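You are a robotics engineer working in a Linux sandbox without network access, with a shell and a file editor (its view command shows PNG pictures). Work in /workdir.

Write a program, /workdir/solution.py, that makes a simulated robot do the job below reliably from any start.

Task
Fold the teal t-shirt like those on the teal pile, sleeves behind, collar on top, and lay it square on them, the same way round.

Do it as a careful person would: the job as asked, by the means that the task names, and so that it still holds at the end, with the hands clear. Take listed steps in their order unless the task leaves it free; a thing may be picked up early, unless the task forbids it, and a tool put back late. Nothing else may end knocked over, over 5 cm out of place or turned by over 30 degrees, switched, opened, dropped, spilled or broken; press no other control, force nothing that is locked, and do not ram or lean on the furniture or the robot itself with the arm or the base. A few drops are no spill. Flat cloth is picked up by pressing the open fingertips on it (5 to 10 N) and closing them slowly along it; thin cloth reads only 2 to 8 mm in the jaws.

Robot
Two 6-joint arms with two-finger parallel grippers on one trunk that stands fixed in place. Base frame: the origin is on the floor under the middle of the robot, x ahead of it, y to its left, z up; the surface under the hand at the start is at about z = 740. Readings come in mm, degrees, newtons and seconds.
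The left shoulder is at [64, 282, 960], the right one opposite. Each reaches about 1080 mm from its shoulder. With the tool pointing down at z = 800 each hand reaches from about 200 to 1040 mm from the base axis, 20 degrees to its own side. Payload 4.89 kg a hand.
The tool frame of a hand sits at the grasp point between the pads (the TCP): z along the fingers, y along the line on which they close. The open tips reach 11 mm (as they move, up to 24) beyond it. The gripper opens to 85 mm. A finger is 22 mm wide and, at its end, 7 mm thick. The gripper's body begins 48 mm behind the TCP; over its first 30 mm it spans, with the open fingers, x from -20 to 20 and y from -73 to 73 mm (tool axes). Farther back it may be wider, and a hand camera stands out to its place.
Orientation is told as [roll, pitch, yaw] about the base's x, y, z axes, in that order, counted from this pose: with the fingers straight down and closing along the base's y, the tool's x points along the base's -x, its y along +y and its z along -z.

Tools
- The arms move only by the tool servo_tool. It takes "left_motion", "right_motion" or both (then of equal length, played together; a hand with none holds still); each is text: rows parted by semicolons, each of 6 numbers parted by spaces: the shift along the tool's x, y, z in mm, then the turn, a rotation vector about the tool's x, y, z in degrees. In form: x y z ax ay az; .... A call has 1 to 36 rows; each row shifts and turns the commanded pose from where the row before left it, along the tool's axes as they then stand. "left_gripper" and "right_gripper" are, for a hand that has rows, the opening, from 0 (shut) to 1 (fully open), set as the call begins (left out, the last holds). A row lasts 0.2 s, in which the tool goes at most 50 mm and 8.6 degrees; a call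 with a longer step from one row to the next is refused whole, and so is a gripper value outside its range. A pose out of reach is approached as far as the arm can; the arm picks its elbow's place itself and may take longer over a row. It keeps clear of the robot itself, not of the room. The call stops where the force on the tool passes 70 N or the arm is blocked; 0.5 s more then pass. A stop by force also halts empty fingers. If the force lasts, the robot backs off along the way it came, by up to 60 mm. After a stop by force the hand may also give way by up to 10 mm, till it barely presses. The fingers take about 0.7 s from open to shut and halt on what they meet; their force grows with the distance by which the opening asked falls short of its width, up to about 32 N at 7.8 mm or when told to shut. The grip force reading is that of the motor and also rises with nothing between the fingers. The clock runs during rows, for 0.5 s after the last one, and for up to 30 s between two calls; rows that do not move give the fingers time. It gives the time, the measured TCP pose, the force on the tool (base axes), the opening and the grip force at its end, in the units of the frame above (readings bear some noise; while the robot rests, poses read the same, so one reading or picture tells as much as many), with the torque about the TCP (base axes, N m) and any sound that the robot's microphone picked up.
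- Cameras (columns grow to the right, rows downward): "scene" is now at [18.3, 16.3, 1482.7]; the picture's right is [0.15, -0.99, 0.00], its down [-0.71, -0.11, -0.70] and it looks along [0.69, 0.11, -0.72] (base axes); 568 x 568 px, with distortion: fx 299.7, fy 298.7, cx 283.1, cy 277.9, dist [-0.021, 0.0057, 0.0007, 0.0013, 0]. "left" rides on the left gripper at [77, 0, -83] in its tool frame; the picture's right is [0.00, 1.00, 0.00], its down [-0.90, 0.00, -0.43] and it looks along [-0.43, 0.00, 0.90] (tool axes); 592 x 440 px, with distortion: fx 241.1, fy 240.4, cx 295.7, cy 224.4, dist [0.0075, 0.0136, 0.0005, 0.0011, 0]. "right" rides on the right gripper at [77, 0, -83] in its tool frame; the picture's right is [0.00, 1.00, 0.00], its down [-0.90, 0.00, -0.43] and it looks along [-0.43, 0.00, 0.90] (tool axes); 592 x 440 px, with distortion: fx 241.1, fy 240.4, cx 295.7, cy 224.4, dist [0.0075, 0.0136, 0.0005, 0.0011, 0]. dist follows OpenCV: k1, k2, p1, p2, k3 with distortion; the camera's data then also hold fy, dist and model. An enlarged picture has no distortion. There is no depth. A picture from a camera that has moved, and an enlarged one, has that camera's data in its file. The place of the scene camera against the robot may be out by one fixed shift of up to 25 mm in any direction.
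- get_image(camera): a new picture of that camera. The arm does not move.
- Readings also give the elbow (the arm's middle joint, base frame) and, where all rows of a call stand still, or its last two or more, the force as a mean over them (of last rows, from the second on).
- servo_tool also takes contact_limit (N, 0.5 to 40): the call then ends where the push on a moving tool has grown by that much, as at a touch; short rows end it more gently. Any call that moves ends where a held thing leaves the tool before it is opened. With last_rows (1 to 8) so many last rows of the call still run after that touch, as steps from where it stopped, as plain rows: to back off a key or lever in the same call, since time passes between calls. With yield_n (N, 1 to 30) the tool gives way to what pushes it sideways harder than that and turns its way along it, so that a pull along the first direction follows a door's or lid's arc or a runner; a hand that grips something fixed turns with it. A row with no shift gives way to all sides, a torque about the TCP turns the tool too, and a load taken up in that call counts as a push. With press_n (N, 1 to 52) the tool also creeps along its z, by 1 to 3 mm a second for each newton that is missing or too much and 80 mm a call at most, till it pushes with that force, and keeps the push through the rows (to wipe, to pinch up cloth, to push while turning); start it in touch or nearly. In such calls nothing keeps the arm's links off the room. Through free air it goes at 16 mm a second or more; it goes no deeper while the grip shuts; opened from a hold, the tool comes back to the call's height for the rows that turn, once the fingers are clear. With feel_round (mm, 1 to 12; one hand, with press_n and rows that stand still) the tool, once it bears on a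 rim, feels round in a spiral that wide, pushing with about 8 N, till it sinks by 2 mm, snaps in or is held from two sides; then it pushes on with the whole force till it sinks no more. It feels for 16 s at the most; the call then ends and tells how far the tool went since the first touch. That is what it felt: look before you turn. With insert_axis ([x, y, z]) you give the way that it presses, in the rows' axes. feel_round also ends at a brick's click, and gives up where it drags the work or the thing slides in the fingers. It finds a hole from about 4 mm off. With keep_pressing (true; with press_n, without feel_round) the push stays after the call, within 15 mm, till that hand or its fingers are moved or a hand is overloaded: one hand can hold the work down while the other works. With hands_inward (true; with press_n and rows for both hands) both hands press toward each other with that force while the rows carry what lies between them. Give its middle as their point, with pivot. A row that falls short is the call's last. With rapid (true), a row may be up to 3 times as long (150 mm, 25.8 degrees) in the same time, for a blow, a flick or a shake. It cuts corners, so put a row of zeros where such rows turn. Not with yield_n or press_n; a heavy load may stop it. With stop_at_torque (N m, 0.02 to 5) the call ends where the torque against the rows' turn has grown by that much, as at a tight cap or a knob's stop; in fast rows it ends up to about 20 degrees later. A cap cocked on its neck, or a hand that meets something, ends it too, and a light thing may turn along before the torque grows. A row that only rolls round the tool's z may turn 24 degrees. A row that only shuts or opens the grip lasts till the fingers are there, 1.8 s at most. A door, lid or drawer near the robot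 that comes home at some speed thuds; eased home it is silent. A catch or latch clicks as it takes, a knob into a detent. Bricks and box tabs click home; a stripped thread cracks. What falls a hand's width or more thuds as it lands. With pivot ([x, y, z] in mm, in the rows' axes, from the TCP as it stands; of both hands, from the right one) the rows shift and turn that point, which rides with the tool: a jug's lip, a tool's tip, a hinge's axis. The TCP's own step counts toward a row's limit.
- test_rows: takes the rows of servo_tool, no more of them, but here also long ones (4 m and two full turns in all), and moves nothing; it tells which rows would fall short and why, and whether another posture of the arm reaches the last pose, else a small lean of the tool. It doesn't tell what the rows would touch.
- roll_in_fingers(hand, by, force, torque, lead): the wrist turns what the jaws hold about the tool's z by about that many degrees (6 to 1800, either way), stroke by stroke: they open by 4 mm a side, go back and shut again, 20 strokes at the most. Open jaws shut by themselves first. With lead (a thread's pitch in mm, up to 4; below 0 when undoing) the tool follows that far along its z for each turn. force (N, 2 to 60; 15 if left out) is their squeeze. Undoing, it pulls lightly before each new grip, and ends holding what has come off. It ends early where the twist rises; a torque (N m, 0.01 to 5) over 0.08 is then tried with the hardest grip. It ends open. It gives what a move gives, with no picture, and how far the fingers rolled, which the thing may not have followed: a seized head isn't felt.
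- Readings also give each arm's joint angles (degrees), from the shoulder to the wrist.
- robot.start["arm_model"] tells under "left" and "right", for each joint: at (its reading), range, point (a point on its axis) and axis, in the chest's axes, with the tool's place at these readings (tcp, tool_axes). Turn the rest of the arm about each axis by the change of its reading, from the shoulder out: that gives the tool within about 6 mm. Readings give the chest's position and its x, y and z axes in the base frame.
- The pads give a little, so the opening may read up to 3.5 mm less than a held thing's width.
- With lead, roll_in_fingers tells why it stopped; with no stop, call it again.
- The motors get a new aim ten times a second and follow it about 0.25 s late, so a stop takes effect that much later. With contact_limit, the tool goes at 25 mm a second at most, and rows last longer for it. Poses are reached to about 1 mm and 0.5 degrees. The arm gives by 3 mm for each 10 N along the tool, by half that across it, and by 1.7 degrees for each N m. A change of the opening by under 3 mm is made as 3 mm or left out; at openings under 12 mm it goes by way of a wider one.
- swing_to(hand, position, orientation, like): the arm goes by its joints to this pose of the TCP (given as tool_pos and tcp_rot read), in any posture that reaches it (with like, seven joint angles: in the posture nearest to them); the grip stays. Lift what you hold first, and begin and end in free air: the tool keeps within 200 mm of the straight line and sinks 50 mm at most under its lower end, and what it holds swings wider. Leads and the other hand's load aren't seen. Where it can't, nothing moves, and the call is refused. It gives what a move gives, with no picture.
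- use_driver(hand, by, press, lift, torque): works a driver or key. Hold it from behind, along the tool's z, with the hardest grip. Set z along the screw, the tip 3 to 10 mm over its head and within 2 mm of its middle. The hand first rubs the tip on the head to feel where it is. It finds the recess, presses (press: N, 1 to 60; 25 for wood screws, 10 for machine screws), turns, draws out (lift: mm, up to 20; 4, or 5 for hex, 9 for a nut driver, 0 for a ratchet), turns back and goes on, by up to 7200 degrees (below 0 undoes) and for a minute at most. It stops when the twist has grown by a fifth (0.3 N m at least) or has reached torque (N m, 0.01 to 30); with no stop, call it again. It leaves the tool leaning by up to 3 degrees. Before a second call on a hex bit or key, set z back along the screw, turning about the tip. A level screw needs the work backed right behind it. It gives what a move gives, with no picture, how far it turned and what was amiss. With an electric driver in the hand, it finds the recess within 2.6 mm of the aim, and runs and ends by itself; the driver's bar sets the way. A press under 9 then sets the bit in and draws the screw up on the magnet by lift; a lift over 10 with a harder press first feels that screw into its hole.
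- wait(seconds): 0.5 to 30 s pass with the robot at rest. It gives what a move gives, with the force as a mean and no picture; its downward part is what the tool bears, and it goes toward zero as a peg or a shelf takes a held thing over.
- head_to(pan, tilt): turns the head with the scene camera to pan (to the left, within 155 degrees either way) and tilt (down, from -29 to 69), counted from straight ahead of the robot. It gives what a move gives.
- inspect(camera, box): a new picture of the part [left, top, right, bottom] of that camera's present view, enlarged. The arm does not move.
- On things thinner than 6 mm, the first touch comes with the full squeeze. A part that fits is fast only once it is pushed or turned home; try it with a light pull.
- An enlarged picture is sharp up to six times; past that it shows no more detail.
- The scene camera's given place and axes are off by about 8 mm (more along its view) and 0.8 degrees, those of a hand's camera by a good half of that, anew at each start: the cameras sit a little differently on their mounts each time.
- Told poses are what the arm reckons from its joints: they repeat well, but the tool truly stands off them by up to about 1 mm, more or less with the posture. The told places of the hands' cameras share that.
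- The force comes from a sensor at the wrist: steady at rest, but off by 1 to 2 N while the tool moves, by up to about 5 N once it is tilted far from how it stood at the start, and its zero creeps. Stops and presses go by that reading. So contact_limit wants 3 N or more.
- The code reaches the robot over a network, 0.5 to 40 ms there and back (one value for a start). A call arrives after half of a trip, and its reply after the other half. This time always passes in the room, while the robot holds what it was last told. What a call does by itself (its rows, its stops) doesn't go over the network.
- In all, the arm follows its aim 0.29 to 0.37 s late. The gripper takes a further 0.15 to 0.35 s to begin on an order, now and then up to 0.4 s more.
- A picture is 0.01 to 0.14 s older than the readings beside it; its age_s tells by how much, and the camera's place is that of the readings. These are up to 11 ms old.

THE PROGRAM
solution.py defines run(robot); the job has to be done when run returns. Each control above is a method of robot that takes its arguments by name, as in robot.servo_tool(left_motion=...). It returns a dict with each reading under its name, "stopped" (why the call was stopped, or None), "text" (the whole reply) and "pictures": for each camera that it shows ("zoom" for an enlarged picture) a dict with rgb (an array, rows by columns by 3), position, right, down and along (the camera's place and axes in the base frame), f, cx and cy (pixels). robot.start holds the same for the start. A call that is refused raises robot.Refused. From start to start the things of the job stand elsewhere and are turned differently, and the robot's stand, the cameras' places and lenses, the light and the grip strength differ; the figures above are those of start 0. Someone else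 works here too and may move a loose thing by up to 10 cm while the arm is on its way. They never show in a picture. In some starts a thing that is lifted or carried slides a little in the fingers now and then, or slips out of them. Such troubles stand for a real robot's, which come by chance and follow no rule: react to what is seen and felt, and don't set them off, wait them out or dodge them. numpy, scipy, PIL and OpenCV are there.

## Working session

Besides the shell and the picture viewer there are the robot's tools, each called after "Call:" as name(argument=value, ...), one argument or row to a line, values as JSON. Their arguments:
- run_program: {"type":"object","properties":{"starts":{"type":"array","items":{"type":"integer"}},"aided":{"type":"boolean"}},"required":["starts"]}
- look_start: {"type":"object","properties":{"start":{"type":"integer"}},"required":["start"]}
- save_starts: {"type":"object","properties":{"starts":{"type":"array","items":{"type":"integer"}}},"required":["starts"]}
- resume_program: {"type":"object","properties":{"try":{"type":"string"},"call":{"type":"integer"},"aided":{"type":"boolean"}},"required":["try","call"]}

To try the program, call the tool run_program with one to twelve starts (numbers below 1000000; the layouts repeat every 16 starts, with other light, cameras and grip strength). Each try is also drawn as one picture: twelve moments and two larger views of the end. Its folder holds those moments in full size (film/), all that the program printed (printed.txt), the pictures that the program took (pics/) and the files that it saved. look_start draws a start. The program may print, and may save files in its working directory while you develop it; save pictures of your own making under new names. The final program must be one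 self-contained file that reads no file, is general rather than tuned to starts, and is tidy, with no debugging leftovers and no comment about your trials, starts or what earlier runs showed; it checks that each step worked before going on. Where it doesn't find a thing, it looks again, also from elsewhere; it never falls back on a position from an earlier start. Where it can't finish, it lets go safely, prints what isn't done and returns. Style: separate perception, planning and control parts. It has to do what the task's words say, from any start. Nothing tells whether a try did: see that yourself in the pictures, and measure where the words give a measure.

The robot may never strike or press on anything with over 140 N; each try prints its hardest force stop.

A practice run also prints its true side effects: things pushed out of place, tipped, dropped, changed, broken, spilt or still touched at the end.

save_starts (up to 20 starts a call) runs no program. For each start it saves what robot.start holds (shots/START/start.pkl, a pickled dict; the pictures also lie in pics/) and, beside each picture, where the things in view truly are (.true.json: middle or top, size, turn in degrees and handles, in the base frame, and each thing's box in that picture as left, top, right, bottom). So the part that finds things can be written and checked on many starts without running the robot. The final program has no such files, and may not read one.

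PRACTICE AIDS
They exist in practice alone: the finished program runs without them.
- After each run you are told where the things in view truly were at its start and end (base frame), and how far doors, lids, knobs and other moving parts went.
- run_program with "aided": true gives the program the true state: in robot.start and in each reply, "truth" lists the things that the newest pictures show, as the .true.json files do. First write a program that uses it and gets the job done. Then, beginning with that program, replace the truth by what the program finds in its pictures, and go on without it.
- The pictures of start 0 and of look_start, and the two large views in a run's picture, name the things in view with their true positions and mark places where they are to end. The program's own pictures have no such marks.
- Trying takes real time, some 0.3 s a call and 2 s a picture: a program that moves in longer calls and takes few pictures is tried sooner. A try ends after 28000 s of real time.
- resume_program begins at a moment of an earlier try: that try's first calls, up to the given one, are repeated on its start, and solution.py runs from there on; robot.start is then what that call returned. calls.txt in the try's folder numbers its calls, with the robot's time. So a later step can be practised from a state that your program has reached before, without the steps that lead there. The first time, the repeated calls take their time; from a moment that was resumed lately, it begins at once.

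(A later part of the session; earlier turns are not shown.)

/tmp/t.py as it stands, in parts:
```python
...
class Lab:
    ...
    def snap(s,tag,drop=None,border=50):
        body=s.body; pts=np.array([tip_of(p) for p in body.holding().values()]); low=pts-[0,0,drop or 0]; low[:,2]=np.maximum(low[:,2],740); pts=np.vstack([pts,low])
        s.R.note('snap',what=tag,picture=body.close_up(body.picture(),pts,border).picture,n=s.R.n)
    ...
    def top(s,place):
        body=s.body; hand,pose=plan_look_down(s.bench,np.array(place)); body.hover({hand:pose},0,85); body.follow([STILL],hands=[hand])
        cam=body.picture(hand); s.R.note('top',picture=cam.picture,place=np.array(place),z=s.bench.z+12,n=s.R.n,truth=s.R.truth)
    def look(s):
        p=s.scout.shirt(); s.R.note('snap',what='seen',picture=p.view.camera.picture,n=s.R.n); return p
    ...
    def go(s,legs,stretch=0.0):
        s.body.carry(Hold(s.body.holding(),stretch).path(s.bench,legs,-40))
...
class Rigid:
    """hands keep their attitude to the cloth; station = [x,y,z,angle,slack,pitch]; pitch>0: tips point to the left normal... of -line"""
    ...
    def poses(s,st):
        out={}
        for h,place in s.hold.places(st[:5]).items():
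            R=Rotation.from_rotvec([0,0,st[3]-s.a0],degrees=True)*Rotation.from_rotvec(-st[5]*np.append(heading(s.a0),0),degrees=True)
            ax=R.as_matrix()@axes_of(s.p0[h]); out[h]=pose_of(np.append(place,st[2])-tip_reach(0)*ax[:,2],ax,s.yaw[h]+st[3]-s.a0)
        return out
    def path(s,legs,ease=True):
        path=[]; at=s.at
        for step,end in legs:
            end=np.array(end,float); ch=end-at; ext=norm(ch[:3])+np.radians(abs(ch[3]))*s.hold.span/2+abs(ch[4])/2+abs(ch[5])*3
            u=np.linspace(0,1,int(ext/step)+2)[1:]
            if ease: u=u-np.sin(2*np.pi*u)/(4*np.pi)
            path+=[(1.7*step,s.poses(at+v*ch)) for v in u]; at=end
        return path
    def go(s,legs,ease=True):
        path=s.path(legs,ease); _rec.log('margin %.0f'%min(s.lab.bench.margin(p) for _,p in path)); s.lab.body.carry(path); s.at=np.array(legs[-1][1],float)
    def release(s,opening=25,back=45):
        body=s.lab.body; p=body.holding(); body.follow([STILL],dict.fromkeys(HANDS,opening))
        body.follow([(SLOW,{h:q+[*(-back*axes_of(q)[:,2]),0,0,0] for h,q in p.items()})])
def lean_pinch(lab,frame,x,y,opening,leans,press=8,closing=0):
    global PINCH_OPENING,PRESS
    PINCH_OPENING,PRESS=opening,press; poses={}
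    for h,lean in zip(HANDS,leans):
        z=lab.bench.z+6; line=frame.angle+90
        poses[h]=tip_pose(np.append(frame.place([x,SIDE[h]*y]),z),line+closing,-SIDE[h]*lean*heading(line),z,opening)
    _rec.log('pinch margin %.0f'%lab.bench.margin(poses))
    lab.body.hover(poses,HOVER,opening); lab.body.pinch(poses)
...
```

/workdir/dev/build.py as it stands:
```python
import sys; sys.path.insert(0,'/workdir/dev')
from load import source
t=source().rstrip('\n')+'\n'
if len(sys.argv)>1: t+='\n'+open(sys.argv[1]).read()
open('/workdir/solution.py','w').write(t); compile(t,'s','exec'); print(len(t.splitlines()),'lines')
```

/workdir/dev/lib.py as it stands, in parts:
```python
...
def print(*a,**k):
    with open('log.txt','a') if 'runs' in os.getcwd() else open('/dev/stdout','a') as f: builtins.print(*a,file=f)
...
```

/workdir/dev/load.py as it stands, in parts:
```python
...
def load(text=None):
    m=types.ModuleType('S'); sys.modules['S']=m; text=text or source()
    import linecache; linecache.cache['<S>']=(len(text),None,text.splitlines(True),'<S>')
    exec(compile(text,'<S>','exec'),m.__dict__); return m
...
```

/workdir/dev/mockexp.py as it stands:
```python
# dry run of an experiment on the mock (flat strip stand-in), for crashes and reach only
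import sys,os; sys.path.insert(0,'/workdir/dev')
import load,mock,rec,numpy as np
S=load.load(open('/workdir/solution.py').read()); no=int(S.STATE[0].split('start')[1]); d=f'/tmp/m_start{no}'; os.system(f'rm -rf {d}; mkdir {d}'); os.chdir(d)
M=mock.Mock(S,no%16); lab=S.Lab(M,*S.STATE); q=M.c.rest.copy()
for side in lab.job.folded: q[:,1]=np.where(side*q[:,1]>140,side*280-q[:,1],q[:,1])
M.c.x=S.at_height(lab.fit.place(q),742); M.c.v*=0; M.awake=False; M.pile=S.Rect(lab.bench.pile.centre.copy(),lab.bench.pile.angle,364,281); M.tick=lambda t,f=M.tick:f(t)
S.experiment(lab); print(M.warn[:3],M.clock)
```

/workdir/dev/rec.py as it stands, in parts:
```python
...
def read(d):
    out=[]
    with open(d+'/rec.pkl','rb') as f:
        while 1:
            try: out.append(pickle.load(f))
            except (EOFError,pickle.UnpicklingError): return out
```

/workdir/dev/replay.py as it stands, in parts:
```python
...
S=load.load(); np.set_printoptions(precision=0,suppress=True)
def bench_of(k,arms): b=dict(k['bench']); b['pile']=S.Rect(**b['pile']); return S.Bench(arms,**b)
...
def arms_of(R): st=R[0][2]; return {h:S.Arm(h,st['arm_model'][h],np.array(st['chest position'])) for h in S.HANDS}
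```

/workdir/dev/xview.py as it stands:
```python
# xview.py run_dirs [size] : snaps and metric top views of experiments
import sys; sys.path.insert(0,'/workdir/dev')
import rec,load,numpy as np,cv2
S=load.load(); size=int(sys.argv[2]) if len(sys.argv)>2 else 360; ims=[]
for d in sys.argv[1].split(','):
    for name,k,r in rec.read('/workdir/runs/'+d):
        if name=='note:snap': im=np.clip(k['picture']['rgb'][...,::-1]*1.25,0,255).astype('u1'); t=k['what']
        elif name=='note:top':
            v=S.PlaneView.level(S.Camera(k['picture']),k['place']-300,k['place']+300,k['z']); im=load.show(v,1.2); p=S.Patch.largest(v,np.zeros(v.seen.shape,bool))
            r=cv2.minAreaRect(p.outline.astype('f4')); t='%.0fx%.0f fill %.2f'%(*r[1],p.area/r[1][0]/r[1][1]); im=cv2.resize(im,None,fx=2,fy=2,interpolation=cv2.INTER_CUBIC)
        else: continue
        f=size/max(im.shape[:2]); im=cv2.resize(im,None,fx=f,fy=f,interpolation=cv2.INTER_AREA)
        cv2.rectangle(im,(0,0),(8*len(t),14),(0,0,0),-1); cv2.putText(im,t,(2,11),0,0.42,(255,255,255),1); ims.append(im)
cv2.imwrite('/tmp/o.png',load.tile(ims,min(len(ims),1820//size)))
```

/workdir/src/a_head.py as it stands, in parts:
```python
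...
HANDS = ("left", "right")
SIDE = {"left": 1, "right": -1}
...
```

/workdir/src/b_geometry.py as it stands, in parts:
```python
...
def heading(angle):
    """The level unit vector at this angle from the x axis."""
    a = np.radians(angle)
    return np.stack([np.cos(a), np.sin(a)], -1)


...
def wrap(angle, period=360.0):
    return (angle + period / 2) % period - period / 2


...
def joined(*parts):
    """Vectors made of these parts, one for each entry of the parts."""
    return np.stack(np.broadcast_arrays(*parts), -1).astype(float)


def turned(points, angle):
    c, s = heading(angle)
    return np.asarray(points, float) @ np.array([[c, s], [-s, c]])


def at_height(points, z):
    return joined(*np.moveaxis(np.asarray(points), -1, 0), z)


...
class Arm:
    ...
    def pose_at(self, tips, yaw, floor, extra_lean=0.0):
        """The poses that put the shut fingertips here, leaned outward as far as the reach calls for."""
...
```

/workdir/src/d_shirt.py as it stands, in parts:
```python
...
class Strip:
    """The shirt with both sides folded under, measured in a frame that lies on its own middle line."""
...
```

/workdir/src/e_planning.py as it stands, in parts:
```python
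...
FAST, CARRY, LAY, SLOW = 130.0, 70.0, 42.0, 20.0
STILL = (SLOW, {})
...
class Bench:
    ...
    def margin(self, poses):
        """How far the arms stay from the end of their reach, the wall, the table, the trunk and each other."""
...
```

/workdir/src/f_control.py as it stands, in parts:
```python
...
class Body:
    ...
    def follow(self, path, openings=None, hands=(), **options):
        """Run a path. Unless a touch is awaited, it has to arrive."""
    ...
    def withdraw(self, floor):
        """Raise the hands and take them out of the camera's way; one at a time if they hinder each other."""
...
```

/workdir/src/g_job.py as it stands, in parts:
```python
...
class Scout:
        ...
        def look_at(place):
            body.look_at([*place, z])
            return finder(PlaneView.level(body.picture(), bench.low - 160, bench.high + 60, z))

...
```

```bash
cd /workdir; cat > /tmp/e4.py <<'EOF'
STATE=('010_start39',128)
def crease(lab,y,opening,leans,pitch=30,drag=25):
    body,bench=lab.body,lab.bench; st=Strip(lab.fit); z=bench.z
    body.look_at([700,50,900])
    lean_pinch(lab,st.frame,-372,y,opening,leans)
    g=Rigid(lab); s=g.at; c=heading(st.frame.angle)
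    g.go([(LAY,[*(s[:2]+60*c),z+200,s[3]+10,-3,0]),(LAY,[*(s[:2]+100*c),z+400,80,-3,10]),(LAY,[790,60,z+420,90,-3,15])]); body.follow([STILL],hands=HANDS); lab.snap('hang',380)
    x0=790-345-drag
    g.go([(SLOW,[790,60,z+365,90,-3,15]),(28,[x0+30,60,z+20,90,0,pitch])]); lab.snap('down',0,90)
    g.release(); body.withdraw(z); p=lab.look(); lab.top(p.centre)
def experiment(lab): crease(lab,106,70,(6,10))
EOF
cat dev/exp.py /tmp/e4.py > /tmp/t.py; python3 dev/build.py /tmp/t.py; OMP_NUM_THREADS=1 python3 dev/mockexp.py 2>&1 | tail -22
```

```text
1867 lines
[] 23.699999999999584
```

Call:
resume_program(
  try="010_start39",
  call=128,
  aided=true,
)

```text
start 39: the program ran to its end; ended at 212 s after 21 calls; force stops 0; side effects: none; picture: runs/016_start39/film.png
truly, at the start (base frame, mm): teal t-shirt middle [690.0, 13.0, 781.0], its own corners (two of the hem, then the upper outer ends) [[550.0, 43.0, 742.0], [688.0, 31.0, 741.0], [612.0, -72.0, 743.0], [613.0, 84.0, 741.0]], the middle of its top edge [830.0, 18.0, 749.0], 13% lying open; folded teal t-shirt middle [721.0, -487.0, 769.0], turned -92.0 degrees; folded teal t-shirt middle [726.0, -486.0, 749.0], turned -94.0 degrees
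truly, at the end (base frame, mm): teal t-shirt middle [575.0, 41.0, 755.0], its own corners (two of the hem, then the upper outer ends) [[702.0, 116.0, 742.0], [689.0, -47.0, 742.0], [649.0, 41.0, 758.0], [639.0, 93.0, 753.0]], the middle of its top edge [779.0, 35.0, 743.0], 31% lying open
```

```bash
cd /workdir; d=$(ls runs|tail -1); python3 dev/xview.py $d 450; grep -v 'get_i\|inspe' runs/$d/log.txt | cut -c1-150
```

```text
#1 head_ 1/2 t=183.7
pinch margin 43
#2 servo 2/3 t=185.4  |L[795,245,862][0,6,32] F[-0.4,0.0,0.3] w70.4 g0 |R[614,130,864][0,-9,32] F[-0.3,0.4,0.3] w70.4 g0
#3 servo 7/10 t=187.0  |L[798,246,763][0,6,32] F[-0.8,0.0,0.7] w70.4 g0 |R[615,132,763][0,-10,32] F[-0.4,0.1,1.5] w70.4 g0
#4 servo 12/22 t=188.5 press_n |L[798,246,758][0,5,32] F[-0.3,0.1,5.9] w71.9 g2 |R[615,132,760][0,-11,32] F[-0.7,0.4,3.7] w70.8 g1
#5 servo 33/55 t=191.9  |L[799,246,767][0,5,32] F[-1.0,0.7,17.9] w5.5 g15 |R[616,132,768][0,-11,32] F[-0.0,-1.5,14.0] w7.7 g14
margin 43
#6 servo 42/97 t=196.1  |L[787,168,1171][-15,5,89] F[-0.6,-0.3,-0.7] w5.3 g14 |R[788,-50,1170][-14,-11,93] F[-0.7,0.0,0.1] w6.4 g12
#7 servo 6/104 t=197.0  |L[787,169,1171][-15,5,89] F[-0.6,0.3,-0.9] w5.3 g14 |R[788,-50,1170][-15,-11,93] F[-0.8,0.1,-0.1] w6.4 g12
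margin 39
#10 servo 77/184 t=202.2  |L[437,166,781][-31,5,88] F[0.4,0.2,-1.0] w5.3 g15 |R[438,-48,781][-31,-10,95] F[-0.4,-0.2,0.7] w6.4 g12
#13 servo 26/215 t=203.7  |L[437,166,780][-30,5,88] F[0.2,0.1,-1.1] w25.3 g0 |R[438,-48,780][-31,-10,95] F[-0.6,0.1,0.2] w25.5 g0
#14 servo 18/232 t=204.9  |L[415,170,819][-31,5,88] F[0.1,-0.4,-1.1] w25.3 g0 |R[416,-56,819][-31,-10,95] F[-1.7,0.3,0.2] w25.5 g0
#15 servo 3/236 t=207.2  |L[499,348,1182][0,0,0] F[-0.4,0.4,-0.3] w25.3 g0 |R[502,-349,1181][0,0,0] F[-0.3,-0.7,1.0] w25.5 g0
#16 head_ 2/237 t=208.3
#19 servo 4/245 t=211.4  |L[554,42,1219][0,13,-172] F[-0.7,0.4,-0.2] w85.1 g0 |R[380,-560,1151][0,0,0] F[-0.3,0.5,-0.2] w25.5 g0
#20 servo 1/246 t=212.3  |L[555,42,1220][0,13,-172] F[-0.7,0.2,-0.1] w85.1 g0
```

View /tmp/o.png

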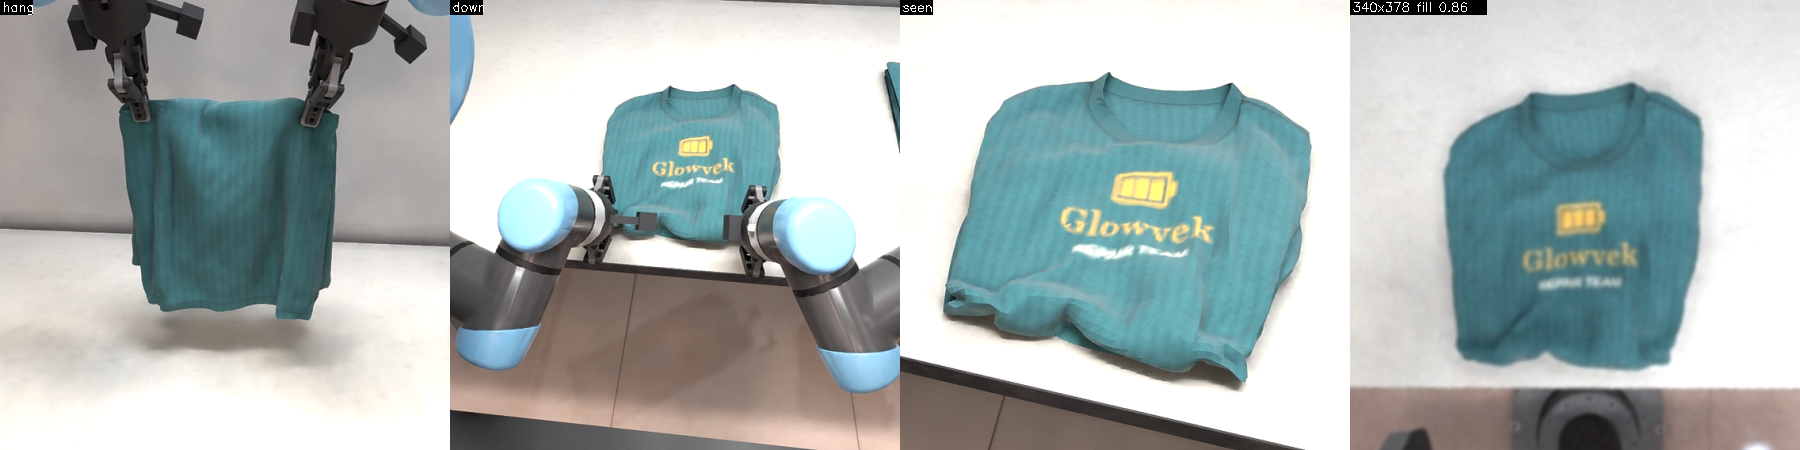

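```bash
cd /workdir; cat src/b_geometry.py; cat dev/replay.py; python3 - <<'EOF'
import sys; sys.path.insert(0,'dev')
import rec,glob,numpy as np
for d in sorted(glob.glob('runs/010_*')):
    r=rec.read(d); t=r[0][2].get('truth')
    print(d,[(x['name'][:6],np.round(x.get('middle',x.get('top'))).tolist()) for x in t if 'fold' in x['name']][:1],[ (k['n'],k['folded'],k['moves'][-1:] ) for n,k,_ in r if n=='note:seen'][-4:])
EOF
```

```text
# ----------------------------------------------------------------------------------------
# Geometry
# ----------------------------------------------------------------------------------------
# A pose is [x, y, z, yaw, lean_x, lean_y]: the fingers point down, are turned by yaw about
# the vertical and then leaned toward (lean_x, lean_y) by that vector's length.

FINGERS_DOWN = np.diag([-1.0, 1.0, -1.0])
FULL_OPENING, PINCH_OPENING = 85.0, 40.0


def heading(angle):
    """The level unit vector at this angle from the x axis."""
    a = np.radians(angle)
    return np.stack([np.cos(a), np.sin(a)], -1)


def bearing(v):
    v = np.asarray(v)
    return np.degrees(np.arctan2(v[..., 1], v[..., 0]))


def wrap(angle, period=360.0):
    return (angle + period / 2) % period - period / 2


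def norm(v):
    return np.linalg.norm(v, axis=-1)


def unit(v):
    return v / np.maximum(norm(v), 1e-9)[..., None]


def dot(a, b):
    return (a * b).sum(-1)


def joined(*parts):
    """Vectors made of these parts, one for each entry of the parts."""
    return np.stack(np.broadcast_arrays(*parts), -1).astype(float)


def turned(points, angle):
    c, s = heading(angle)
    return np.asarray(points, float) @ np.array([[c, s], [-s, c]])


def at_height(points, z):
    return joined(*np.moveaxis(np.asarray(points), -1, 0), z)


def axes_of(poses):
    """The tool's axes, as the columns of a matrix."""
    flat = np.reshape(poses, (-1, 6))
    lean = Rotation.from_rotvec(joined(flat[:, 5], -flat[:, 4], 0), degrees=True)
    yaw = Rotation.from_rotvec(joined(0, 0, flat[:, 3]), degrees=True)
    return ((lean * yaw).as_matrix() @ FINGERS_DOWN).reshape(*np.shape(poses)[:-1], 3, 3)


def pose_of(position, axes, yaw_near):
    lean = unit(axes[:2, 2]) * np.degrees(np.arccos(np.clip(-axes[2, 2], -1, 1)))
    yaw = bearing(-(FINGERS_DOWN @ axes_of([0, 0, 0, 0, *lean]).T @ axes)[:2, 0])
    return np.array([*position, yaw_near + wrap(yaw - yaw_near), *lean])


def tip_reach(opening):
    """How far the fingertips stand beyond the TCP; they swing on 57 mm links."""
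    sine = opening / 114.3 - 0.1
    return 11 + 57.15 * (np.sqrt(1 - sine ** 2) - 0.765)


def raised(poses, by):
    return poses + [0, 0, by, 0, 0, 0]


def tip_of(poses):
    return poses[..., :3] + tip_reach(0) * axes_of(poses)[..., 2]


def tip_pose(tip, yaw, lean, floor, opening=0.0):
    """The pose with the fingertips here, or as much higher as keeps them off the floor."""
    poses = joined(*np.moveaxis(tip, -1, 0), yaw, *np.moveaxis(lean, -1, 0))
    axes = axes_of(poses)
    lowest = poses[..., 2] - 11 * np.abs(axes[..., 2, 0]) - (opening / 2 + 7) * np.abs(axes[..., 2, 1])
    poses[..., :3] -= tip_reach(opening) * axes[..., 2]
    poses[..., 2] += np.maximum(floor - lowest, 0.0)
    return poses


def evenly(polygon, spacing):
    """Points at even steps round a closed polygon."""
    ring = np.vstack([polygon, polygon[:1]])
    run = np.concatenate([[0], np.cumsum(np.linalg.norm(np.diff(ring, axis=0), axis=1))])
    at = np.arange(0, run[-1], spacing)
    return np.stack([np.interp(at, run, ring[:, i]) for i in (0, 1)], -1)


def hull_of(points):
    return cv2.convexHull(np.asarray(points, np.float32))[:, 0].astype(float)


class Arm:
    """Reach and bulk of one arm in its elbow-up posture. The right arm is worked out mirrored."""

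    HAND_BALLS = np.array([[0, 0, -170], [0, 0, -100], [0, 35, -42], [0, -35, -42], [77, 0, -83]])
    RADII = np.array([72] * 5 + [62, 55, 52, 52] + [50, 50] + [48, 55, 35, 35, 30])

    def __init__(self, hand, model, chest):
        self.mirror = np.array([1.0, SIDE[hand], 1.0])
        point = (np.array(model["point"]) + chest) * self.mirror
        axis = np.array(model["axis"]) * self.mirror
        tcp = (np.array(model["tcp"]) + chest) * self.mirror
        out = axis[1] * np.sign(axis[1] @ (point[0] - point[1]))
        flange = point[5] + axis[5] * ((point[6] - point[5]) @ axis[5])
        self.root = np.array([*point[0, :2], point[1, 2]])
        self.base = (self.root * self.mirror)[:2]
        self.upper = norm(np.cross(point[3] - point[1], out))
        self.fore = norm(np.cross(point[4] - point[3], out))
        self.wrist = norm(flange - point[5])
        self.tool = norm(tcp - flange)
        self.inset = (self.root - flange) @ out
        self.limits = np.array(model["range"])[[1, 3, 4, 6]] + [4, -4]

    def azimuth(self, places):
        """The way the arm points when its hand is over these places."""
        d = np.asarray(places)[..., :2] - self.base
        return bearing(d) + self.mirror[1] * np.degrees(np.arcsin(self.inset / np.maximum(norm(d), self.inset)))

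    def posture(self, poses):
        """How far inside its reach the arm is at these poses, and the centres of balls that cover it."""
        axes = axes_of(poses) * self.mirror[:, None]
        x, z, tcp, up = axes[..., 0], axes[..., 2], poses[..., :3] * self.mirror, np.array([0, 0, 1.0])
        flange = tcp - self.tool * z
        pan = self.mirror[1] * self.azimuth(flange * self.mirror)
        ahead, out = at_height(heading(pan), 0), at_height(heading(pan + 90), 0)
        link = unit(np.cross(z, out))
        wrist = flange - self.wrist * link - self.root
        span = np.hypot(dot(wrist, ahead), wrist[..., 2])
        elbow = np.arccos(np.clip((span ** 2 - self.upper ** 2 - self.fore ** 2) / (2 * self.upper * self.fore), -1, 1))
        lift = (np.arctan2(dot(wrist, ahead), wrist[..., 2])
                - np.arctan2(self.fore * np.sin(elbow), self.upper + self.fore * np.cos(elbow)))
        bend = (np.degrees(lift + elbow - np.arctan2(dot(link, ahead), link[..., 2])) + 166) % 360 - 76
        roll = np.degrees(np.arctan2(dot(np.cross(link, x), z), -dot(link, x)))
        joints = joined(np.degrees(lift), np.degrees(elbow), bend, roll)
        margin = np.min([self.upper + self.fore - 8 - span, span - 160,
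                         norm((flange - self.root)[..., :2]) - self.inset - 70,
                         500 * (0.88 - np.abs(dot(z, out))), 5 * (200 - np.abs(poses[..., 3] - self.mirror[1] * pan)),
                         5 * np.minimum(joints - self.limits[:, 0], self.limits[:, 1] - joints).min(-1)], axis=0)
        upper = self.upper * (np.sin(lift)[..., None] * ahead + np.cos(lift)[..., None] * up)
        fore = wrist + self.inset * out - upper
        balls = [self.root + share * upper - self.inset * out for share in np.linspace(0, 1, 5)]
        balls += [self.root + upper + share * fore for share in np.linspace(0, 1, 4)]
        balls += [self.root + wrist, flange] + [tcp + axes @ ball for ball in self.HAND_BALLS]
        return margin, np.stack(balls, -2) * self.mirror

    def pose_at(self, tips, yaw, floor, extra_lean=0.0):
        """The poses that put the shut fingertips here, leaned outward as far as the reach calls for."""
        azimuth = self.azimuth(tips)
        ahead, rise = dot(tips[..., :2] - self.base, heading(azimuth)), tips[..., 2] - self.root[2]
        down = self.tool + tip_reach(0)
        hand, arm, distance = np.hypot(self.wrist, down), self.upper + self.fore - 45, np.hypot(ahead, rise)
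        spread = np.arccos(np.clip((distance ** 2 + hand ** 2 - arm ** 2) / (2 * distance * hand), -1, 1))
        lean = np.degrees(np.arctan2(ahead, -rise) - np.arctan2(self.wrist, down) - np.maximum(spread, 0.3))
        lean = np.clip(lean, 0, np.maximum(30 + 0.4 * (tips[..., 2] - floor), 30))
        return tip_pose(tips, np.clip(yaw, azimuth - 155, azimuth + 155), lean[..., None] * heading(azimuth) + extra_lean, floor)


@dataclass
class Rect:
    """A level rectangle; its length lies along its angle."""

    centre: np.ndarray
    angle: float
    length: float
    width: float

    def place(self, local):
        return self.centre + turned(local, self.angle)

    def local(self, points):
        return turned(np.asarray(points) - self.centre, -self.angle)

    def corners(self, grow=0.0):
        """Front left, front right, back right, back left."""
        a, b = self.length / 2 + grow, self.width / 2 + grow
        return self.place([[a, b], [a, -b], [-a, -b], [-a, b]])

    def depth(self, points):
        """How far inside these points are; below zero outside."""
        over = np.abs(self.local(points)) - [self.length / 2, self.width / 2]
        return -np.linalg.norm(np.maximum(over, 0), axis=-1) - np.minimum(over.max(-1), 0)


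# replay recorded looks through the current perception+planning (no motion)
import sys,glob,time; sys.path.insert(0,'/workdir/dev')
import rec,load,numpy as np,cv2
S=load.load(); np.set_printoptions(precision=0,suppress=True)
def bench_of(k,arms): b=dict(k['bench']); b['pile']=S.Rect(**b['pile']); return S.Bench(arms,**b)
def patch_of(k):
    cam=S.Camera(k['picture'],k['mending']); m=np.unpackbits(k['mask'])[:np.prod(k['shape'])].reshape(k['shape'])>0
    v=S.PlaneView.level(cam,k['low'],k['low']+2*np.array(k['shape'])-1,k['bench']['z']+3); return S.Patch(v,m)
def arms_of(R): st=R[0][2]; return {h:S.Arm(h,st['arm_model'][h],np.array(st['chest position'])) for h in S.HANDS}AttributeError: 'NoneType' object has no attribute 'rint'

The above exception was the direct cause of the following exception:

Traceback (most recent call last):
  File "<stdin>", line 5, in <module>
TypeError: loop of ufunc does not support argument 0 of type NoneType which has no callable rint method
```

```bash
cd /workdir; python3 - <<'EOF'
import sys; sys.path.insert(0,'dev')
import rec,glob,numpy as np,json
for d in sorted(glob.glob('runs/010_*')):
    r=rec.read(d); ks=[k for n,k,_ in r if n=='note:seen']; b=ks[0]['bench']
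    print(d[5:],np.round(b['low']),np.round(b['high']),np.round(b['pile']['centre']),round(b['pile']['angle']),[ (k['n'],k['folded'],k['moves'][-1:] ) for k in ks][-4:])
for i in range(16):
    f=glob.glob('shots/%d/**/*scene*.true.json'%i,recursive=True)
    if f:
        t=json.load(open(f[0])); t=t if isinstance(t,list) else t.get('things',t)
        print(i,[(x['name'][:6],[round(v) for v in (x.get('middle') or x.get('middle_mm') or x.get('top') or [0])],x.get('turn',x.get('turn_deg'))) for x in t] if i else t)
EOF
```

```text
010_start32 [ 290. -762.] [1026.  676.] [ 562. -486.] 2 [(113, [], ['hem and hem']), (130, [], ['apex']), (150, [-1], ['first side']), (169, [1, -1], ['second side'])]
010_start33 [ 240. -760.] [974. 724.] [ 573. -436.] -11 [(94, [], ['shoulder and shoulder']), (111, [], ['shoulder and shoulder']), (131, [-1], ['first side']), (150, [1, -1], ['second side'])]
010_start34 [ 444. -908.] [1170.  572.] [ 754. -585.] -14 [(184, [], ['apex']), (201, [], ['apex']), (218, [], ['one corner']), (235, [], ['ends'])]
010_start35 [  392. -1006.] [1122.  474.] [ 708. -568.] -3 [(45, [], [])]
010_start36 [ 392. -934.] [1124.  524.] [ 712. -519.] -21 [(198, [1, -1], ['second side']), (214, [1, -1], ['packet']), (231, [], ['one corner']), (247, [], ['ends'])]
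010_start37 [  492. -1012.] [1228.  476.] [ 819. -521.] 0 [(197, [], ['one corner']), (214, [], ['ends']), (231, [], ['apex']), (248, [], ['apex'])]
010_start38 [ 392. -908.] [1124.  574.] [ 681. -453.] 19 [(189, [-1], ['first side']), (206, [], ['apex']), (226, [1], ['first side']), (245, [1, -1], ['second side'])]
010_start39 [ 392. -812.] [1124.  674.] [ 718. -486.] -4 [(167, [], ['one corner']), (184, [], ['ends']), (201, [], ['apex']), (218, [], ['apex'])]
010_start40 [ 444. -860.] [1172.  624.] [ 703. -551.] 3 [(159, [], ['hem and shoulder']), (176, [], ['hem and shoulder']), (196, [-1], ['first side']), (215, [1, -1], ['second side'])]
010_start41 [ 100. -614.] [924. 874.] [ 475. -149.] 5 [(79, [], ['ends']), (96, [], ['apex']), (115, [1], ['first side']), (134, [1, -1], ['second side'])]
010_start42 [ 192. -420.] [924. 972.] [423. -31.] -8 [(205, [], ['shoulder and shoulder']), (220, [], ['trouble']), (234, [], ['trouble']), (251, [], ['one corner'])]
010_start46 [ 242. -664.] [976. 824.] [ 467. -334.] 5 [(188, [], ['shoulder and shoulder']), (205, [], ['hem and shoulder']), (224, [-1], ['first side']), (243, [1, -1], ['second side'])]
0 [{'name': 'teal t-shirt', 'centre': [597.0, -36.0, 781.0], 'corners': [[584.0, -149.0, 769.0], [738.0, -37.0, 742.0], [600.0, 84.0, 747.0], [456.0, 4.0, 753.0]], 'top_z': 881.0, 'own_corners': [[460.0, 6.0, 742.0], [596.0, -17.0, 741.0], [512.0, -114.0, 743.0], [526.0, 42.0, 741.0]], 'lies_open': 0.13, 'neck': [737.0, -44.0, 749.0], 'box': [286, 275, 367, 352]}, {'name': 'folded teal t-shirt', 'centre': [565.0, -487.0, 769.0], 'size': [286.0, 372.0, 20.0], 'yaw': -86.0, 'tilt': 0, 'foot_top_z': [760.0, 779.0], 'box': [425, 290, 575, 404]}, {'name': 'folded teal t-shirt', 'centre': [568.0, -480.0, 749.0], 'size': [286.0, 372.0, 20.0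], 'yaw': -89.0, 'tilt': 0, 'foot_top_z': [736.0, 762.0], 'box': [423, 298, 566, 411]}]
1 [('teal t', [0], None), ('folded', [0], None), ('folded', [0], None)]
2 [('teal t', [0], None)]
3 [('teal t', [0], None), ('folded', [0], None), ('folded', [0], None)]
4 [('teal t', [0], None), ('folded', [0], None), ('folded', [0], None)]
5 [('teal t', [0], None)]
6 [('teal t', [0], None), ('folded', [0], None), ('folded', [0], None)]
7 [('teal t', [0], None), ('folded', [0], None), ('folded', [0], None)]
8 [('teal t', [0], None), ('folded', [0], None), ('folded', [0], None)]
9 [('teal t', [0], None), ('folded', [0], None), ('folded', [0], None)]
10 [('teal t', [0], None), ('folded', [0], None), ('folded', [0], None)]
11 [('teal t', [0], None), ('folded', [0], None), ('folded', [0], None)]
12 [('teal t', [0], None), ('folded', [0], None), ('folded', [0], None)]
13 [('teal t', [0], None), ('folded', [0], None), ('folded', [0], None)]
14 [('teal t', [0], None), ('folded', [0], None), ('folded', [0], None)]
15 [('teal t', [0], None), ('folded', [0], None), ('folded', [0], None)]
```

```bash
cd /workdir; cat > /tmp/reach.py <<'EOF'
import sys; sys.path.insert(0,'dev')
from replay import *
R=rec.read('runs/010_start39'); arms=arms_of(R); k=[k for n,k,_ in R if n=='note:seen'][0]; bench=bench_of(k,arms); bench.high[0]=1300
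xs=np.arange(400,861,50); ys=np.arange(-550,201,50)
X,Y=np.meshgrid(xs,ys,indexing='ij'); C=S.joined(X,Y); top=778
for ang in (-20,0,20):
  print('angle',ang,' cols y',ys)
  best=np.full(X.shape,-999.); tag=np.full(X.shape,'',object)
  for s in (1,-1):
    for line in (ang,ang+180):
      for tl in (90,-90):
       for tr in (90,-90):
        m=np.full(X.shape,999.)
        for v,h in ((s*72,505),(-s*40,400),(-s*160,290),(0,160),(s*143,15)):
            c=C+S.turned([-24,v],ang); poses={}
            for hand,t in zip(S.HANDS,(tl,tr)):
                p=c+S.SIDE[hand]*140*S.heading(line); yaw=S.wrap(line+t-90)+0*X
                poses[hand]=arms[hand].pose_at(S.at_height(p,top+h),yaw,top,-S.SIDE[hand]*10*S.heading(line))
            m=np.minimum(m,bench.margin(poses))
        b=m>best; best[b]=m[b]; tag[b]=('L' if s>0 else 'R')+('f' if line==ang else 'n')
  for i,x in enumerate(xs): print(x,' '.join('%4.0f%s'%(max(best[i,j],-99),tag[i,j]) for j in range(len(ys))))
EOF
OMP_NUM_THREADS=1 python3 /tmp/reach.py
```

```text
angle -20  cols y [-550 -500 -450 -400 -350 -300 -250 -200 -150 -100  -50    0   50  100
  150  200]
400  -99Ln  -99Rn  -99Rf  -99Rf  -99Lf  -99Lf  -68Rf  -37Lf   -7Lf  -24Lf  -27Ln  -19Ln  -32Ln  -45Rn  -23Rn  -13Rn
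450  -99Rn  -99Rn  -99Ln  -99Ln  -93Rf  -60Lf  -39Lf  -16Lf   -9Ln   -4Ln    7Ln   12Ln   14Ln   -6Ln    6Rn   17Rn
500  -99Rn  -99Ln  -99Lf  -61Lf  -30Lf  -12Lf   -6Lf  -21Ln    0Rn   17Rn    8Ln    9Ln   11Ln   14Ln   14Ln   15Ln
550  -99Ln  -99Ln  -99Ln  -84Lf  -41Lf  -23Lf  -20Lf  -17Lf   -1Ln    4Rn    5Ln    8Ln   10Ln   10Ln   11Ln   13Ln
600  -99Ln  -99Ln  -99Rn  -96Rn  -67Lf  -46Rf  -30Rf  -20Ln   -1Ln    2Ln    4Ln    4Ln    6Ln    7Ln    9Ln   12Ln
650  -99Rn  -99Rn  -99Ln  -85Rn  -61Rn  -50Rn  -32Rn   -9Rn   -1Ln   -1Ln    1Ln    2Ln    4Ln    6Ln    8Ln   10Rn
700  -96Rn  -89Rn  -83Rn  -70Rn  -57Rn  -31Rn  -30Rn   -7Rn   -4Ln   -3Ln   -1Ln    1Ln    3Ln    5Ln    7Rn  -30Ln
750  -88Rn  -54Rn  -52Rn  -38Rn  -30Rn  -30Rn  -30Rn  -20Rn   -5Ln   -4Ln   -2Ln    0Ln    2Rn    5Rn  -30Rn  -54Rn
800  -99Rn  -65Rn  -55Rn  -41Rn  -30Rn  -30Rn  -30Rn   -7Rn   -6Rn   -4Rn   -1Rn    1Rn  -13Rn  -35Rn  -63Rn  -84Rf
850  -99Ln  -96Ln  -90Rn  -36Rn  -30Rn  -16Rn  -12Rn   -5Rn   -3Rn   -1Rn   -4Rn  -30Rn  -50Rn  -52Lf  -35Lf  -44Lf
angle 0  cols y [-550 -500 -450 -400 -350 -300 -250 -200 -150 -100  -50    0   50  100
  150  200]
400  -99Ln  -99Rn  -81Lf  -99Rn  -99Rn  -97Lf  -99Ln  -61Lf  -41Lf  -51Rf  -21Rf  -44Ln  -21Ln  -51Ln  -41Rn  -61Rn
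450  -99Rn  -99Rn  -76Lf  -32Lf  -22Lf  -20Lf  -24Lf  -14Lf   -7Lf  -16Lf    2Rf   -9Ln    2Ln  -16Rn   -7Rn  -14Rn
500  -99Ln  -99Ln  -99Lf  -57Lf  -30Lf    5Lf    2Lf    0Lf   -1Lf   -0Rf    0Rf   -6Lf    0Ln   -0Ln   -1Rn    0Rn
550  -99Ln  -99Ln  -99Rn  -83Lf  -42Lf   -1Lf    2Lf    0Rf   -1Rf   -3Rf   -3Rf   -6Lf   -3Ln   -3Ln   -1Ln    0Ln
600  -99Ln  -99Ln  -99Rn  -99Rn  -70Lf  -31Lf    2Lf   -1Lf   -2Rf   -4Rf   -5Rf  -11Lf   -5Ln   -4Ln   -2Ln   -1Rn
650  -99Ln  -99Ln  -99Rn  -99Rn  -85Rn  -62Lf  -30Lf    1Lf   -3Lf   -5Lf   -7Lf  -20Rf   -7Rn   -5Rn   -3Rn    1Rn
700  -99Ln  -99Rn  -99Rn  -81Rn  -61Rn  -46Rn  -41Rn  -30Lf   -1Lf   -4Lf   -7Lf  -30Lf   -7Rn   -4Rn   -1Rn  -30Rn
750  -99Ln  -99Ln  -92Rn  -98Rn  -92Rn  -70Rn  -55Rn  -30Rn  -30Lf  -16Lf   -9Lf  -14Lf   -9Rn  -16Rn  -30Lf  -30Lf
800  -99Ln  -99Ln  -99Rn  -99Rn  -79Rn  -52Rn  -61Rn  -53Ln  -30Ln  -30Ln  -19Lf  -30Lf  -19Rn  -32Rn  -51Rf  -53Rf
850  -99Ln  -99Ln  -99Ln  -98Ln  -92Ln  -80Ln  -61Ln  -35Ln  -41Ln  -34Rn  -31Rn  -38Rf  -31Lf  -34Lf  -41Rf  -35Rf
angle 20  cols y [-550 -500 -450 -400 -350 -300 -250 -200 -150 -100  -50    0   50  100
  150  200]
400  -99Lf  -99Lf  -99Ln  -96Ln  -98Ln  -54Rf  -36Lf  -13Lf  -23Lf  -45Lf  -32Rf  -19Rf  -27Rf  -24Rn   -7Rn  -37Rn
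450  -99Ln  -99Ln  -59Rf  -35Rf  -22Rf  -11Rf   -0Lf   17Lf    6Lf   -6Rf   14Rf   12Rf    7Rf   -4Rf   -9Rf  -16Rn
500  -99Ln  -99Ln  -75Lf  -44Rf   -3Rf   19Rf   17Rf   15Rf   14Rf   14Rf   11Rf    9Rf    8Rf   17Lf    1Lf  -21Rf
550  -99Ln  -99Ln  -90Ln  -62Lf  -30Lf   17Lf   15Rf   13Rf   11Rf   10Rf   10Rf    8Rf    5Rf    4Lf   -1Rf  -17Rn
600  -99Ln  -99Ln  -99Ln  -92Lf  -53Lf  -30Lf   13Lf   12Rf    9Rf    7Rf    6Rf    4Rf    4Rf    2Rf   -1Rf  -20Rf
650  -99Ln  -99Ln  -99Ln  -99Ln  -86Lf  -49Lf  -30Lf   10Lf    8Rf    6Rf    4Rf    2Rf    1Rf   -1Rf   -1Rf   -9Lf
700  -99Ln  -99Ln  -99Ln  -99Ln  -99Rn  -81Rn  -49Lf  -30Lf    7Lf    5Rf    3Rf    1Rf   -1Rf   -3Rf   -4Rf   -7Lf
750  -99Ln  -99Ln  -99Ln  -99Rn  -99Rn  -99Rn  -86Lf  -54Lf  -30Lf    5Lf    2Lf    0Rf   -2Rf   -4Rf   -5Rf  -20Lf
800  -99Ln  -99Ln  -99Ln  -99Ln  -99Ln  -99Ln  -84Rn  -84Ln  -63Lf  -34Lf  -11Lf    1Lf   -1Lf   -4Lf   -6Lf   -7Lf
850  -99Ln  -99Ln  -99Ln  -99Ln  -99Ln  -97Ln  -73Ln  -44Rn  -35Rn  -52Rn  -50Lf  -30Lf   -4Lf   -1Lf   -3Lf   -5Lf
```

```bash
cd /workdir; cat src/d_shirt.py
```

```text
# ----------------------------------------------------------------------------------------
# Perception: the shirt
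# ----------------------------------------------------------------------------------------
# The shirt's own frame: x runs from the hem to the collar, whose two points lie at x = 0.

SHOULDER = np.array([-60.0, 207.0])
CUFF = np.array([-178.0, 358.0])
HEM_CORNER = np.array([-677.0, 235.0])
SLEEVE = np.array([-215.0, 290.0])
LOGO = np.array([-163.0, 0.0])
HALF_SHIRT = np.array([[-21, 0], [-17, 50], [0, 75], [-14, 93], SHOULDER, CUFF, [-295, 278], [-276, 235], HEM_CORNER])
SHIRT_MIDDLE = np.array([-330.0, 0.0])


def shirt_outline(limits=(-np.inf, np.inf), length=np.inf, spacing=14):
    """Points round the flat shirt when what lies beyond these limits of y and this length is folded under."""
    outline = evenly(np.vstack([HALF_SHIRT, HALF_SHIRT[:0:-1] * [1, -1]]), 4)
    return evenly(outline.clip([-length, limits[0]], [np.inf, limits[1]]), spacing)


def top_edge_at(y):
    return np.interp(abs(y), HALF_SHIRT[:6, 1], HALF_SHIRT[:6, 0])


class Patch:
    """The cloth as it shows in a plane."""

    def __init__(self, view, mask):
        self.view, self.mask = view, mask
        self.area = mask.sum() * CELL ** 2
        self.centre = view.grid[mask].mean(0)
        self.outline = view.outline(mask)
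        inner, outer = (cv2.distanceTransform(m.astype(np.uint8), cv2.DIST_L2, 3) for m in (mask, ~mask))
        self.distance = (outer - inner) * CELL / 0.955
        self.logo = view.logo(mask)

    @classmethod
    def largest(cls, view, hidden):
        found = blobs(opened(view.cloth() & ~hidden, 5), 4000)
        return cls(view, ndimage.binary_fill_holes(found[0])) if found else None

    def gap(self, points):
        """How far outside the cloth these points lie; below zero inside."""
        return self.view.value_at(self.distance, points)

    def edge_from(self, point, direction):
        """The first place on the cloth's edge on the way from a point inside it."""
        way = point + np.arange(0, 400.0)[:, None] * direction
        return way[np.argmax(self.gap(way) > 0)]

    def inside_edge(self, point, angle, inset):
        """The place that lies this far inside the cloth's edge, on the line through a point near that edge."""
        return self.edge_from(point - 45 * heading(angle), heading(angle)) - inset * heading(angle)

    def inward(self, point):
        near = self.mask & (np.linalg.norm(self.view.grid - point, axis=-1) < 50)
        return unit(self.view.grid[near].mean(0) - point)

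    def corners(self):
        """The points where the outline stands out most, the sharpest first."""
        filled = cv2.GaussianBlur(self.mask.astype(np.float32), (0, 0), 22 / CELL)
        bluntness = self.view.value_at(filled, self.outline)
        chosen = []
        for i in np.argsort(bluntness):
            if bluntness[i] < 0.47 and all(np.linalg.norm(self.outline[i] - c) > 60 for c in chosen):
                chosen.append(self.outline[i])
        return np.array(chosen)


class ShirtFit:
    """The flat shirt's outline laid over a patch, with a little stretch and shear allowed.

    The folded sides (1 is the left one, seen toward the collar) end half this width from the middle.
    """

    def __init__(self, patch, folded=(), width=np.inf, length=np.inf):
        self.patch = patch
        self.open_sides = [side for side in (1, -1) if side not in folded]
        limits = [side * (width / 2 if side in folded else np.inf) for side in (-1, 1)]
        self.points, fine = shirt_outline(limits, length), shirt_outline(spacing=4)
        self.length = -self.points[:, 0].min()
        self.fine = fine[(fine[:, 1] > limits[0] + 15) & (fine[:, 1] < limits[1] - 15)]
        self.weights = np.where(np.abs(self.points[:, 1]) > HEM_CORNER[1] + 4, 0.4, 1.0)
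        self.body = np.array([[x, np.clip(y, limits[0] + 30, limits[1] - 30)]
                              for x in np.linspace(37 - self.length, -96, 9) for y in np.linspace(-180, 180, 5)])
        self.logo = patch.logo
        self.params = max((self.refined(guess) for guess in self.guesses()), key=self.merit)
        self.angle = self.params[2]
        self.gaps = patch.gap(self.place(self.points))
        self.share = np.average(np.abs(self.gaps) < 12, weights=self.weights)
        self.face_up = self.logo is not None and norm(self.place(LOGO) - self.logo) < 45

    def place(self, local, params=None):
        x, y, angle, longer, wider, shear = self.params if params is None else params
        strained = (np.asarray(local, float) - SHIRT_MIDDLE) @ np.array([[1 + longer, shear], [shear, 1 + wider]])
        return turned(strained, angle) + [x, y]

    def guesses(self):
        steps = np.arange(-120, 121, 12.0)
        round_centre = self.patch.centre + np.stack(np.meshgrid(steps, steps), -1).reshape(-1, 2)
        local = np.vstack([self.points[::3], self.body[::2]]) - SHIRT_MIDDLE
        count, found = len(self.points[::3]), []
        for angle in range(0, 360, 5):
            centres = round_centre - turned(local.mean(0), angle)
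            cells = ((centres[:, None] + turned(local, angle) - self.patch.view.low) / CELL).astype(int)
            gap = self.patch.distance[tuple(np.moveaxis(np.clip(cells, 0, np.subtract(self.patch.mask.shape, 1)), -1, 0))]
            score = np.average(np.exp(-(gap[:, :count] / 18) ** 2), axis=1, weights=self.weights[::3])
            score += 0.5 * (gap[:, count:] < 0).mean(1)
            if self.logo is not None:
                miss = np.linalg.norm(centres + turned(LOGO - SHIRT_MIDDLE, angle) - self.logo, axis=1)
                score += 0.3 * (miss < 45)
            found.append((score.max(), *centres[score.argmax()], angle))
        guesses = []
        for _, x, y, angle in sorted(found, reverse=True):
            if len(guesses) < 3 and all(abs(wrap(angle - g[2])) > 25 for g in guesses):
                guesses.append([x, y, angle, 0, 0, 0])
        return guesses

    def refined(self, guess):
        def misses(params):
            edge = self.patch.gap(self.place(self.points, params)) * self.weights
            logo = self.place(LOGO, params) - self.logo if self.logo is not None else np.zeros(2)
            return np.concatenate([edge, np.tile(logo, 2), np.tile(params[3:] * 120, 5)])

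        most = np.array([np.inf, np.inf, np.inf, 0.06, 0.09, 0.07])
        return optimize.least_squares(misses, guess, bounds=(-most, most), loss="cauchy", f_scale=7.0, max_nfev=20,
                                      x_scale=[1, 1, 0.2, 0.004, 0.004, 0.004]).x

    def merit(self, params):
        edge = np.exp(-(self.patch.gap(self.place(self.points, params)) / 12) ** 2)
        filled = self.patch.gap(self.place(self.body, params)) < 0
        logo = self.logo is not None and norm(self.place(LOGO, params) - self.logo) < 45
        return np.average(edge, weights=self.weights) + 0.5 * filled.mean() + 0.3 * logo

    def misfit_near(self, local, radius=45):
        """How far the cloth's edge strays from the shirt's outline round a point of it."""
        return np.abs(self.gaps[np.linalg.norm(self.points - local, axis=1) < radius]).max()

    def covers(self, local):
        return self.patch.gap(self.place([local]))[0] < 0

    def landmark(self, local, radius):
        """The shirt's frame, fitted anew to the cloth's edge round one point of its outline alone."""
        points = self.fine[norm(self.fine - local) < radius] - local
        rough = np.array([*self.place(local), self.angle])

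        def misses(shift):
            edge = self.patch.gap(rough[:2] + shift[:2] + turned(points, rough[2] + shift[2]))
            return np.concatenate([edge, shift * [0.1, 0.1, 0.5]])

        tries = [optimize.least_squares(misses, [*(side * heading(self.angle + 90)), 0.0], loss="soft_l1", f_scale=4.0,
                                        max_nfev=15) for side in (-24, 0, 24)]
        x, y, angle = rough + min(tries, key=lambda found: found.cost).x
        return Rect([x, y] - turned(local, angle), angle, 0, 0)

    def collar(self):
        return self.landmark(HALF_SHIRT[0], 175)

    def line_at(self, y):
        """Two points, by the collar and by the hem, of the lengthwise line this far from the shirt's middle."""
        corner = self.landmark(HEM_CORNER * [1, np.sign(y)], 130)
        return np.array([self.collar.place([-60, y]), corner.place([-660, y])])

    def line_inside_fold(self, side, inset):
        """Two such points of the line this far inside the folded edge on one side."""
        points = []
        for x, xs in ((-60, (-85, -105, -125)), (-660, (-600, -620, -640))):
            frame = Rect(self.place([x, 0]), self.angle, 0, 0)
            edge = [self.patch.edge_from(self.place([x, 0]), side * heading(self.angle + 90)) for x in xs]
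            points.append(frame.place([0, np.median(frame.local(edge)[:, 1]) - side * inset]))
        return np.array(points)

    def fold_offset(self, side):
        """How far this side's folded edge lies from the middle of the collar."""
        return side * self.collar.local(self.line_inside_fold(side, 0)[0])[1]


class Strip:
    """The shirt with both sides folded under, measured in a frame that lies on its own middle line."""

    def __init__(self, fit):
        spine = fit.place(joined(np.linspace(-90, 40 - fit.length, 18), 0))
        edges = {side: np.array([fit.patch.edge_from(point, side * heading(fit.angle + 90)) for point in spine])
                 for side in (1, -1)}
        middle = (edges[1] + edges[-1]) / 2
        direction = unit(middle[:6].mean(0) - middle[-6:].mean(0))
        collar, chest = fit.collar.centre, middle[:6].mean(0)
        self.frame = Rect(chest + ((collar - chest) @ direction) * direction, bearing(direction), 0, 0)
        self.edges = {side: self.frame.local(edge) for side, edge in edges.items()}
        self.half_widths = np.abs([self.edges[side][:, 1] for side in (1, -1)])
        self.collar_offset = self.frame.local(collar)[1]
        outline = self.frame.local(fit.patch.outline)
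        self.low, self.high, self.full_length = outline.min(0), outline.max(0), fit.length

    def edge_at(self, x, side):
        return np.median(self.edges[side][np.abs(self.edges[side][:, 0] - x) < 50, 1])

    def flaws(self, width):
        """How far the strip is from a clean one of this width, in mm."""
        return {"too wide": max(self.high[1], -self.low[1]) - width / 2,
                "too narrow": width / 2 - np.percentile(self.half_widths, 10),
                "collar aside": abs(self.collar_offset),
                "sleeve out": self.high[0] - 5,
                "too short": (self.full_length + self.low[0]) / 2}


def hanging_patch(camera, centre, angle, pile_corners):
    """The cloth in the upright plane through the fingertips, as [drop, way along the hands' line]."""
    along, down = np.append(heading(angle), 0), np.array([0, 0, -1.0])
    view = PlaneView(camera, (-40, -520), (860, 520), lambda g: centre + g[..., :1] * down + g[..., 1:] * along)
    normal, rays = np.cross(along, down), pile_corners - camera.position
    hits = camera.position + rays * ((centre - camera.position) @ normal / (rays @ normal))[:, None] - centre
    return Patch.largest(view, view.inside(hull_of(np.stack([hits @ down, hits @ along], -1))))
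```

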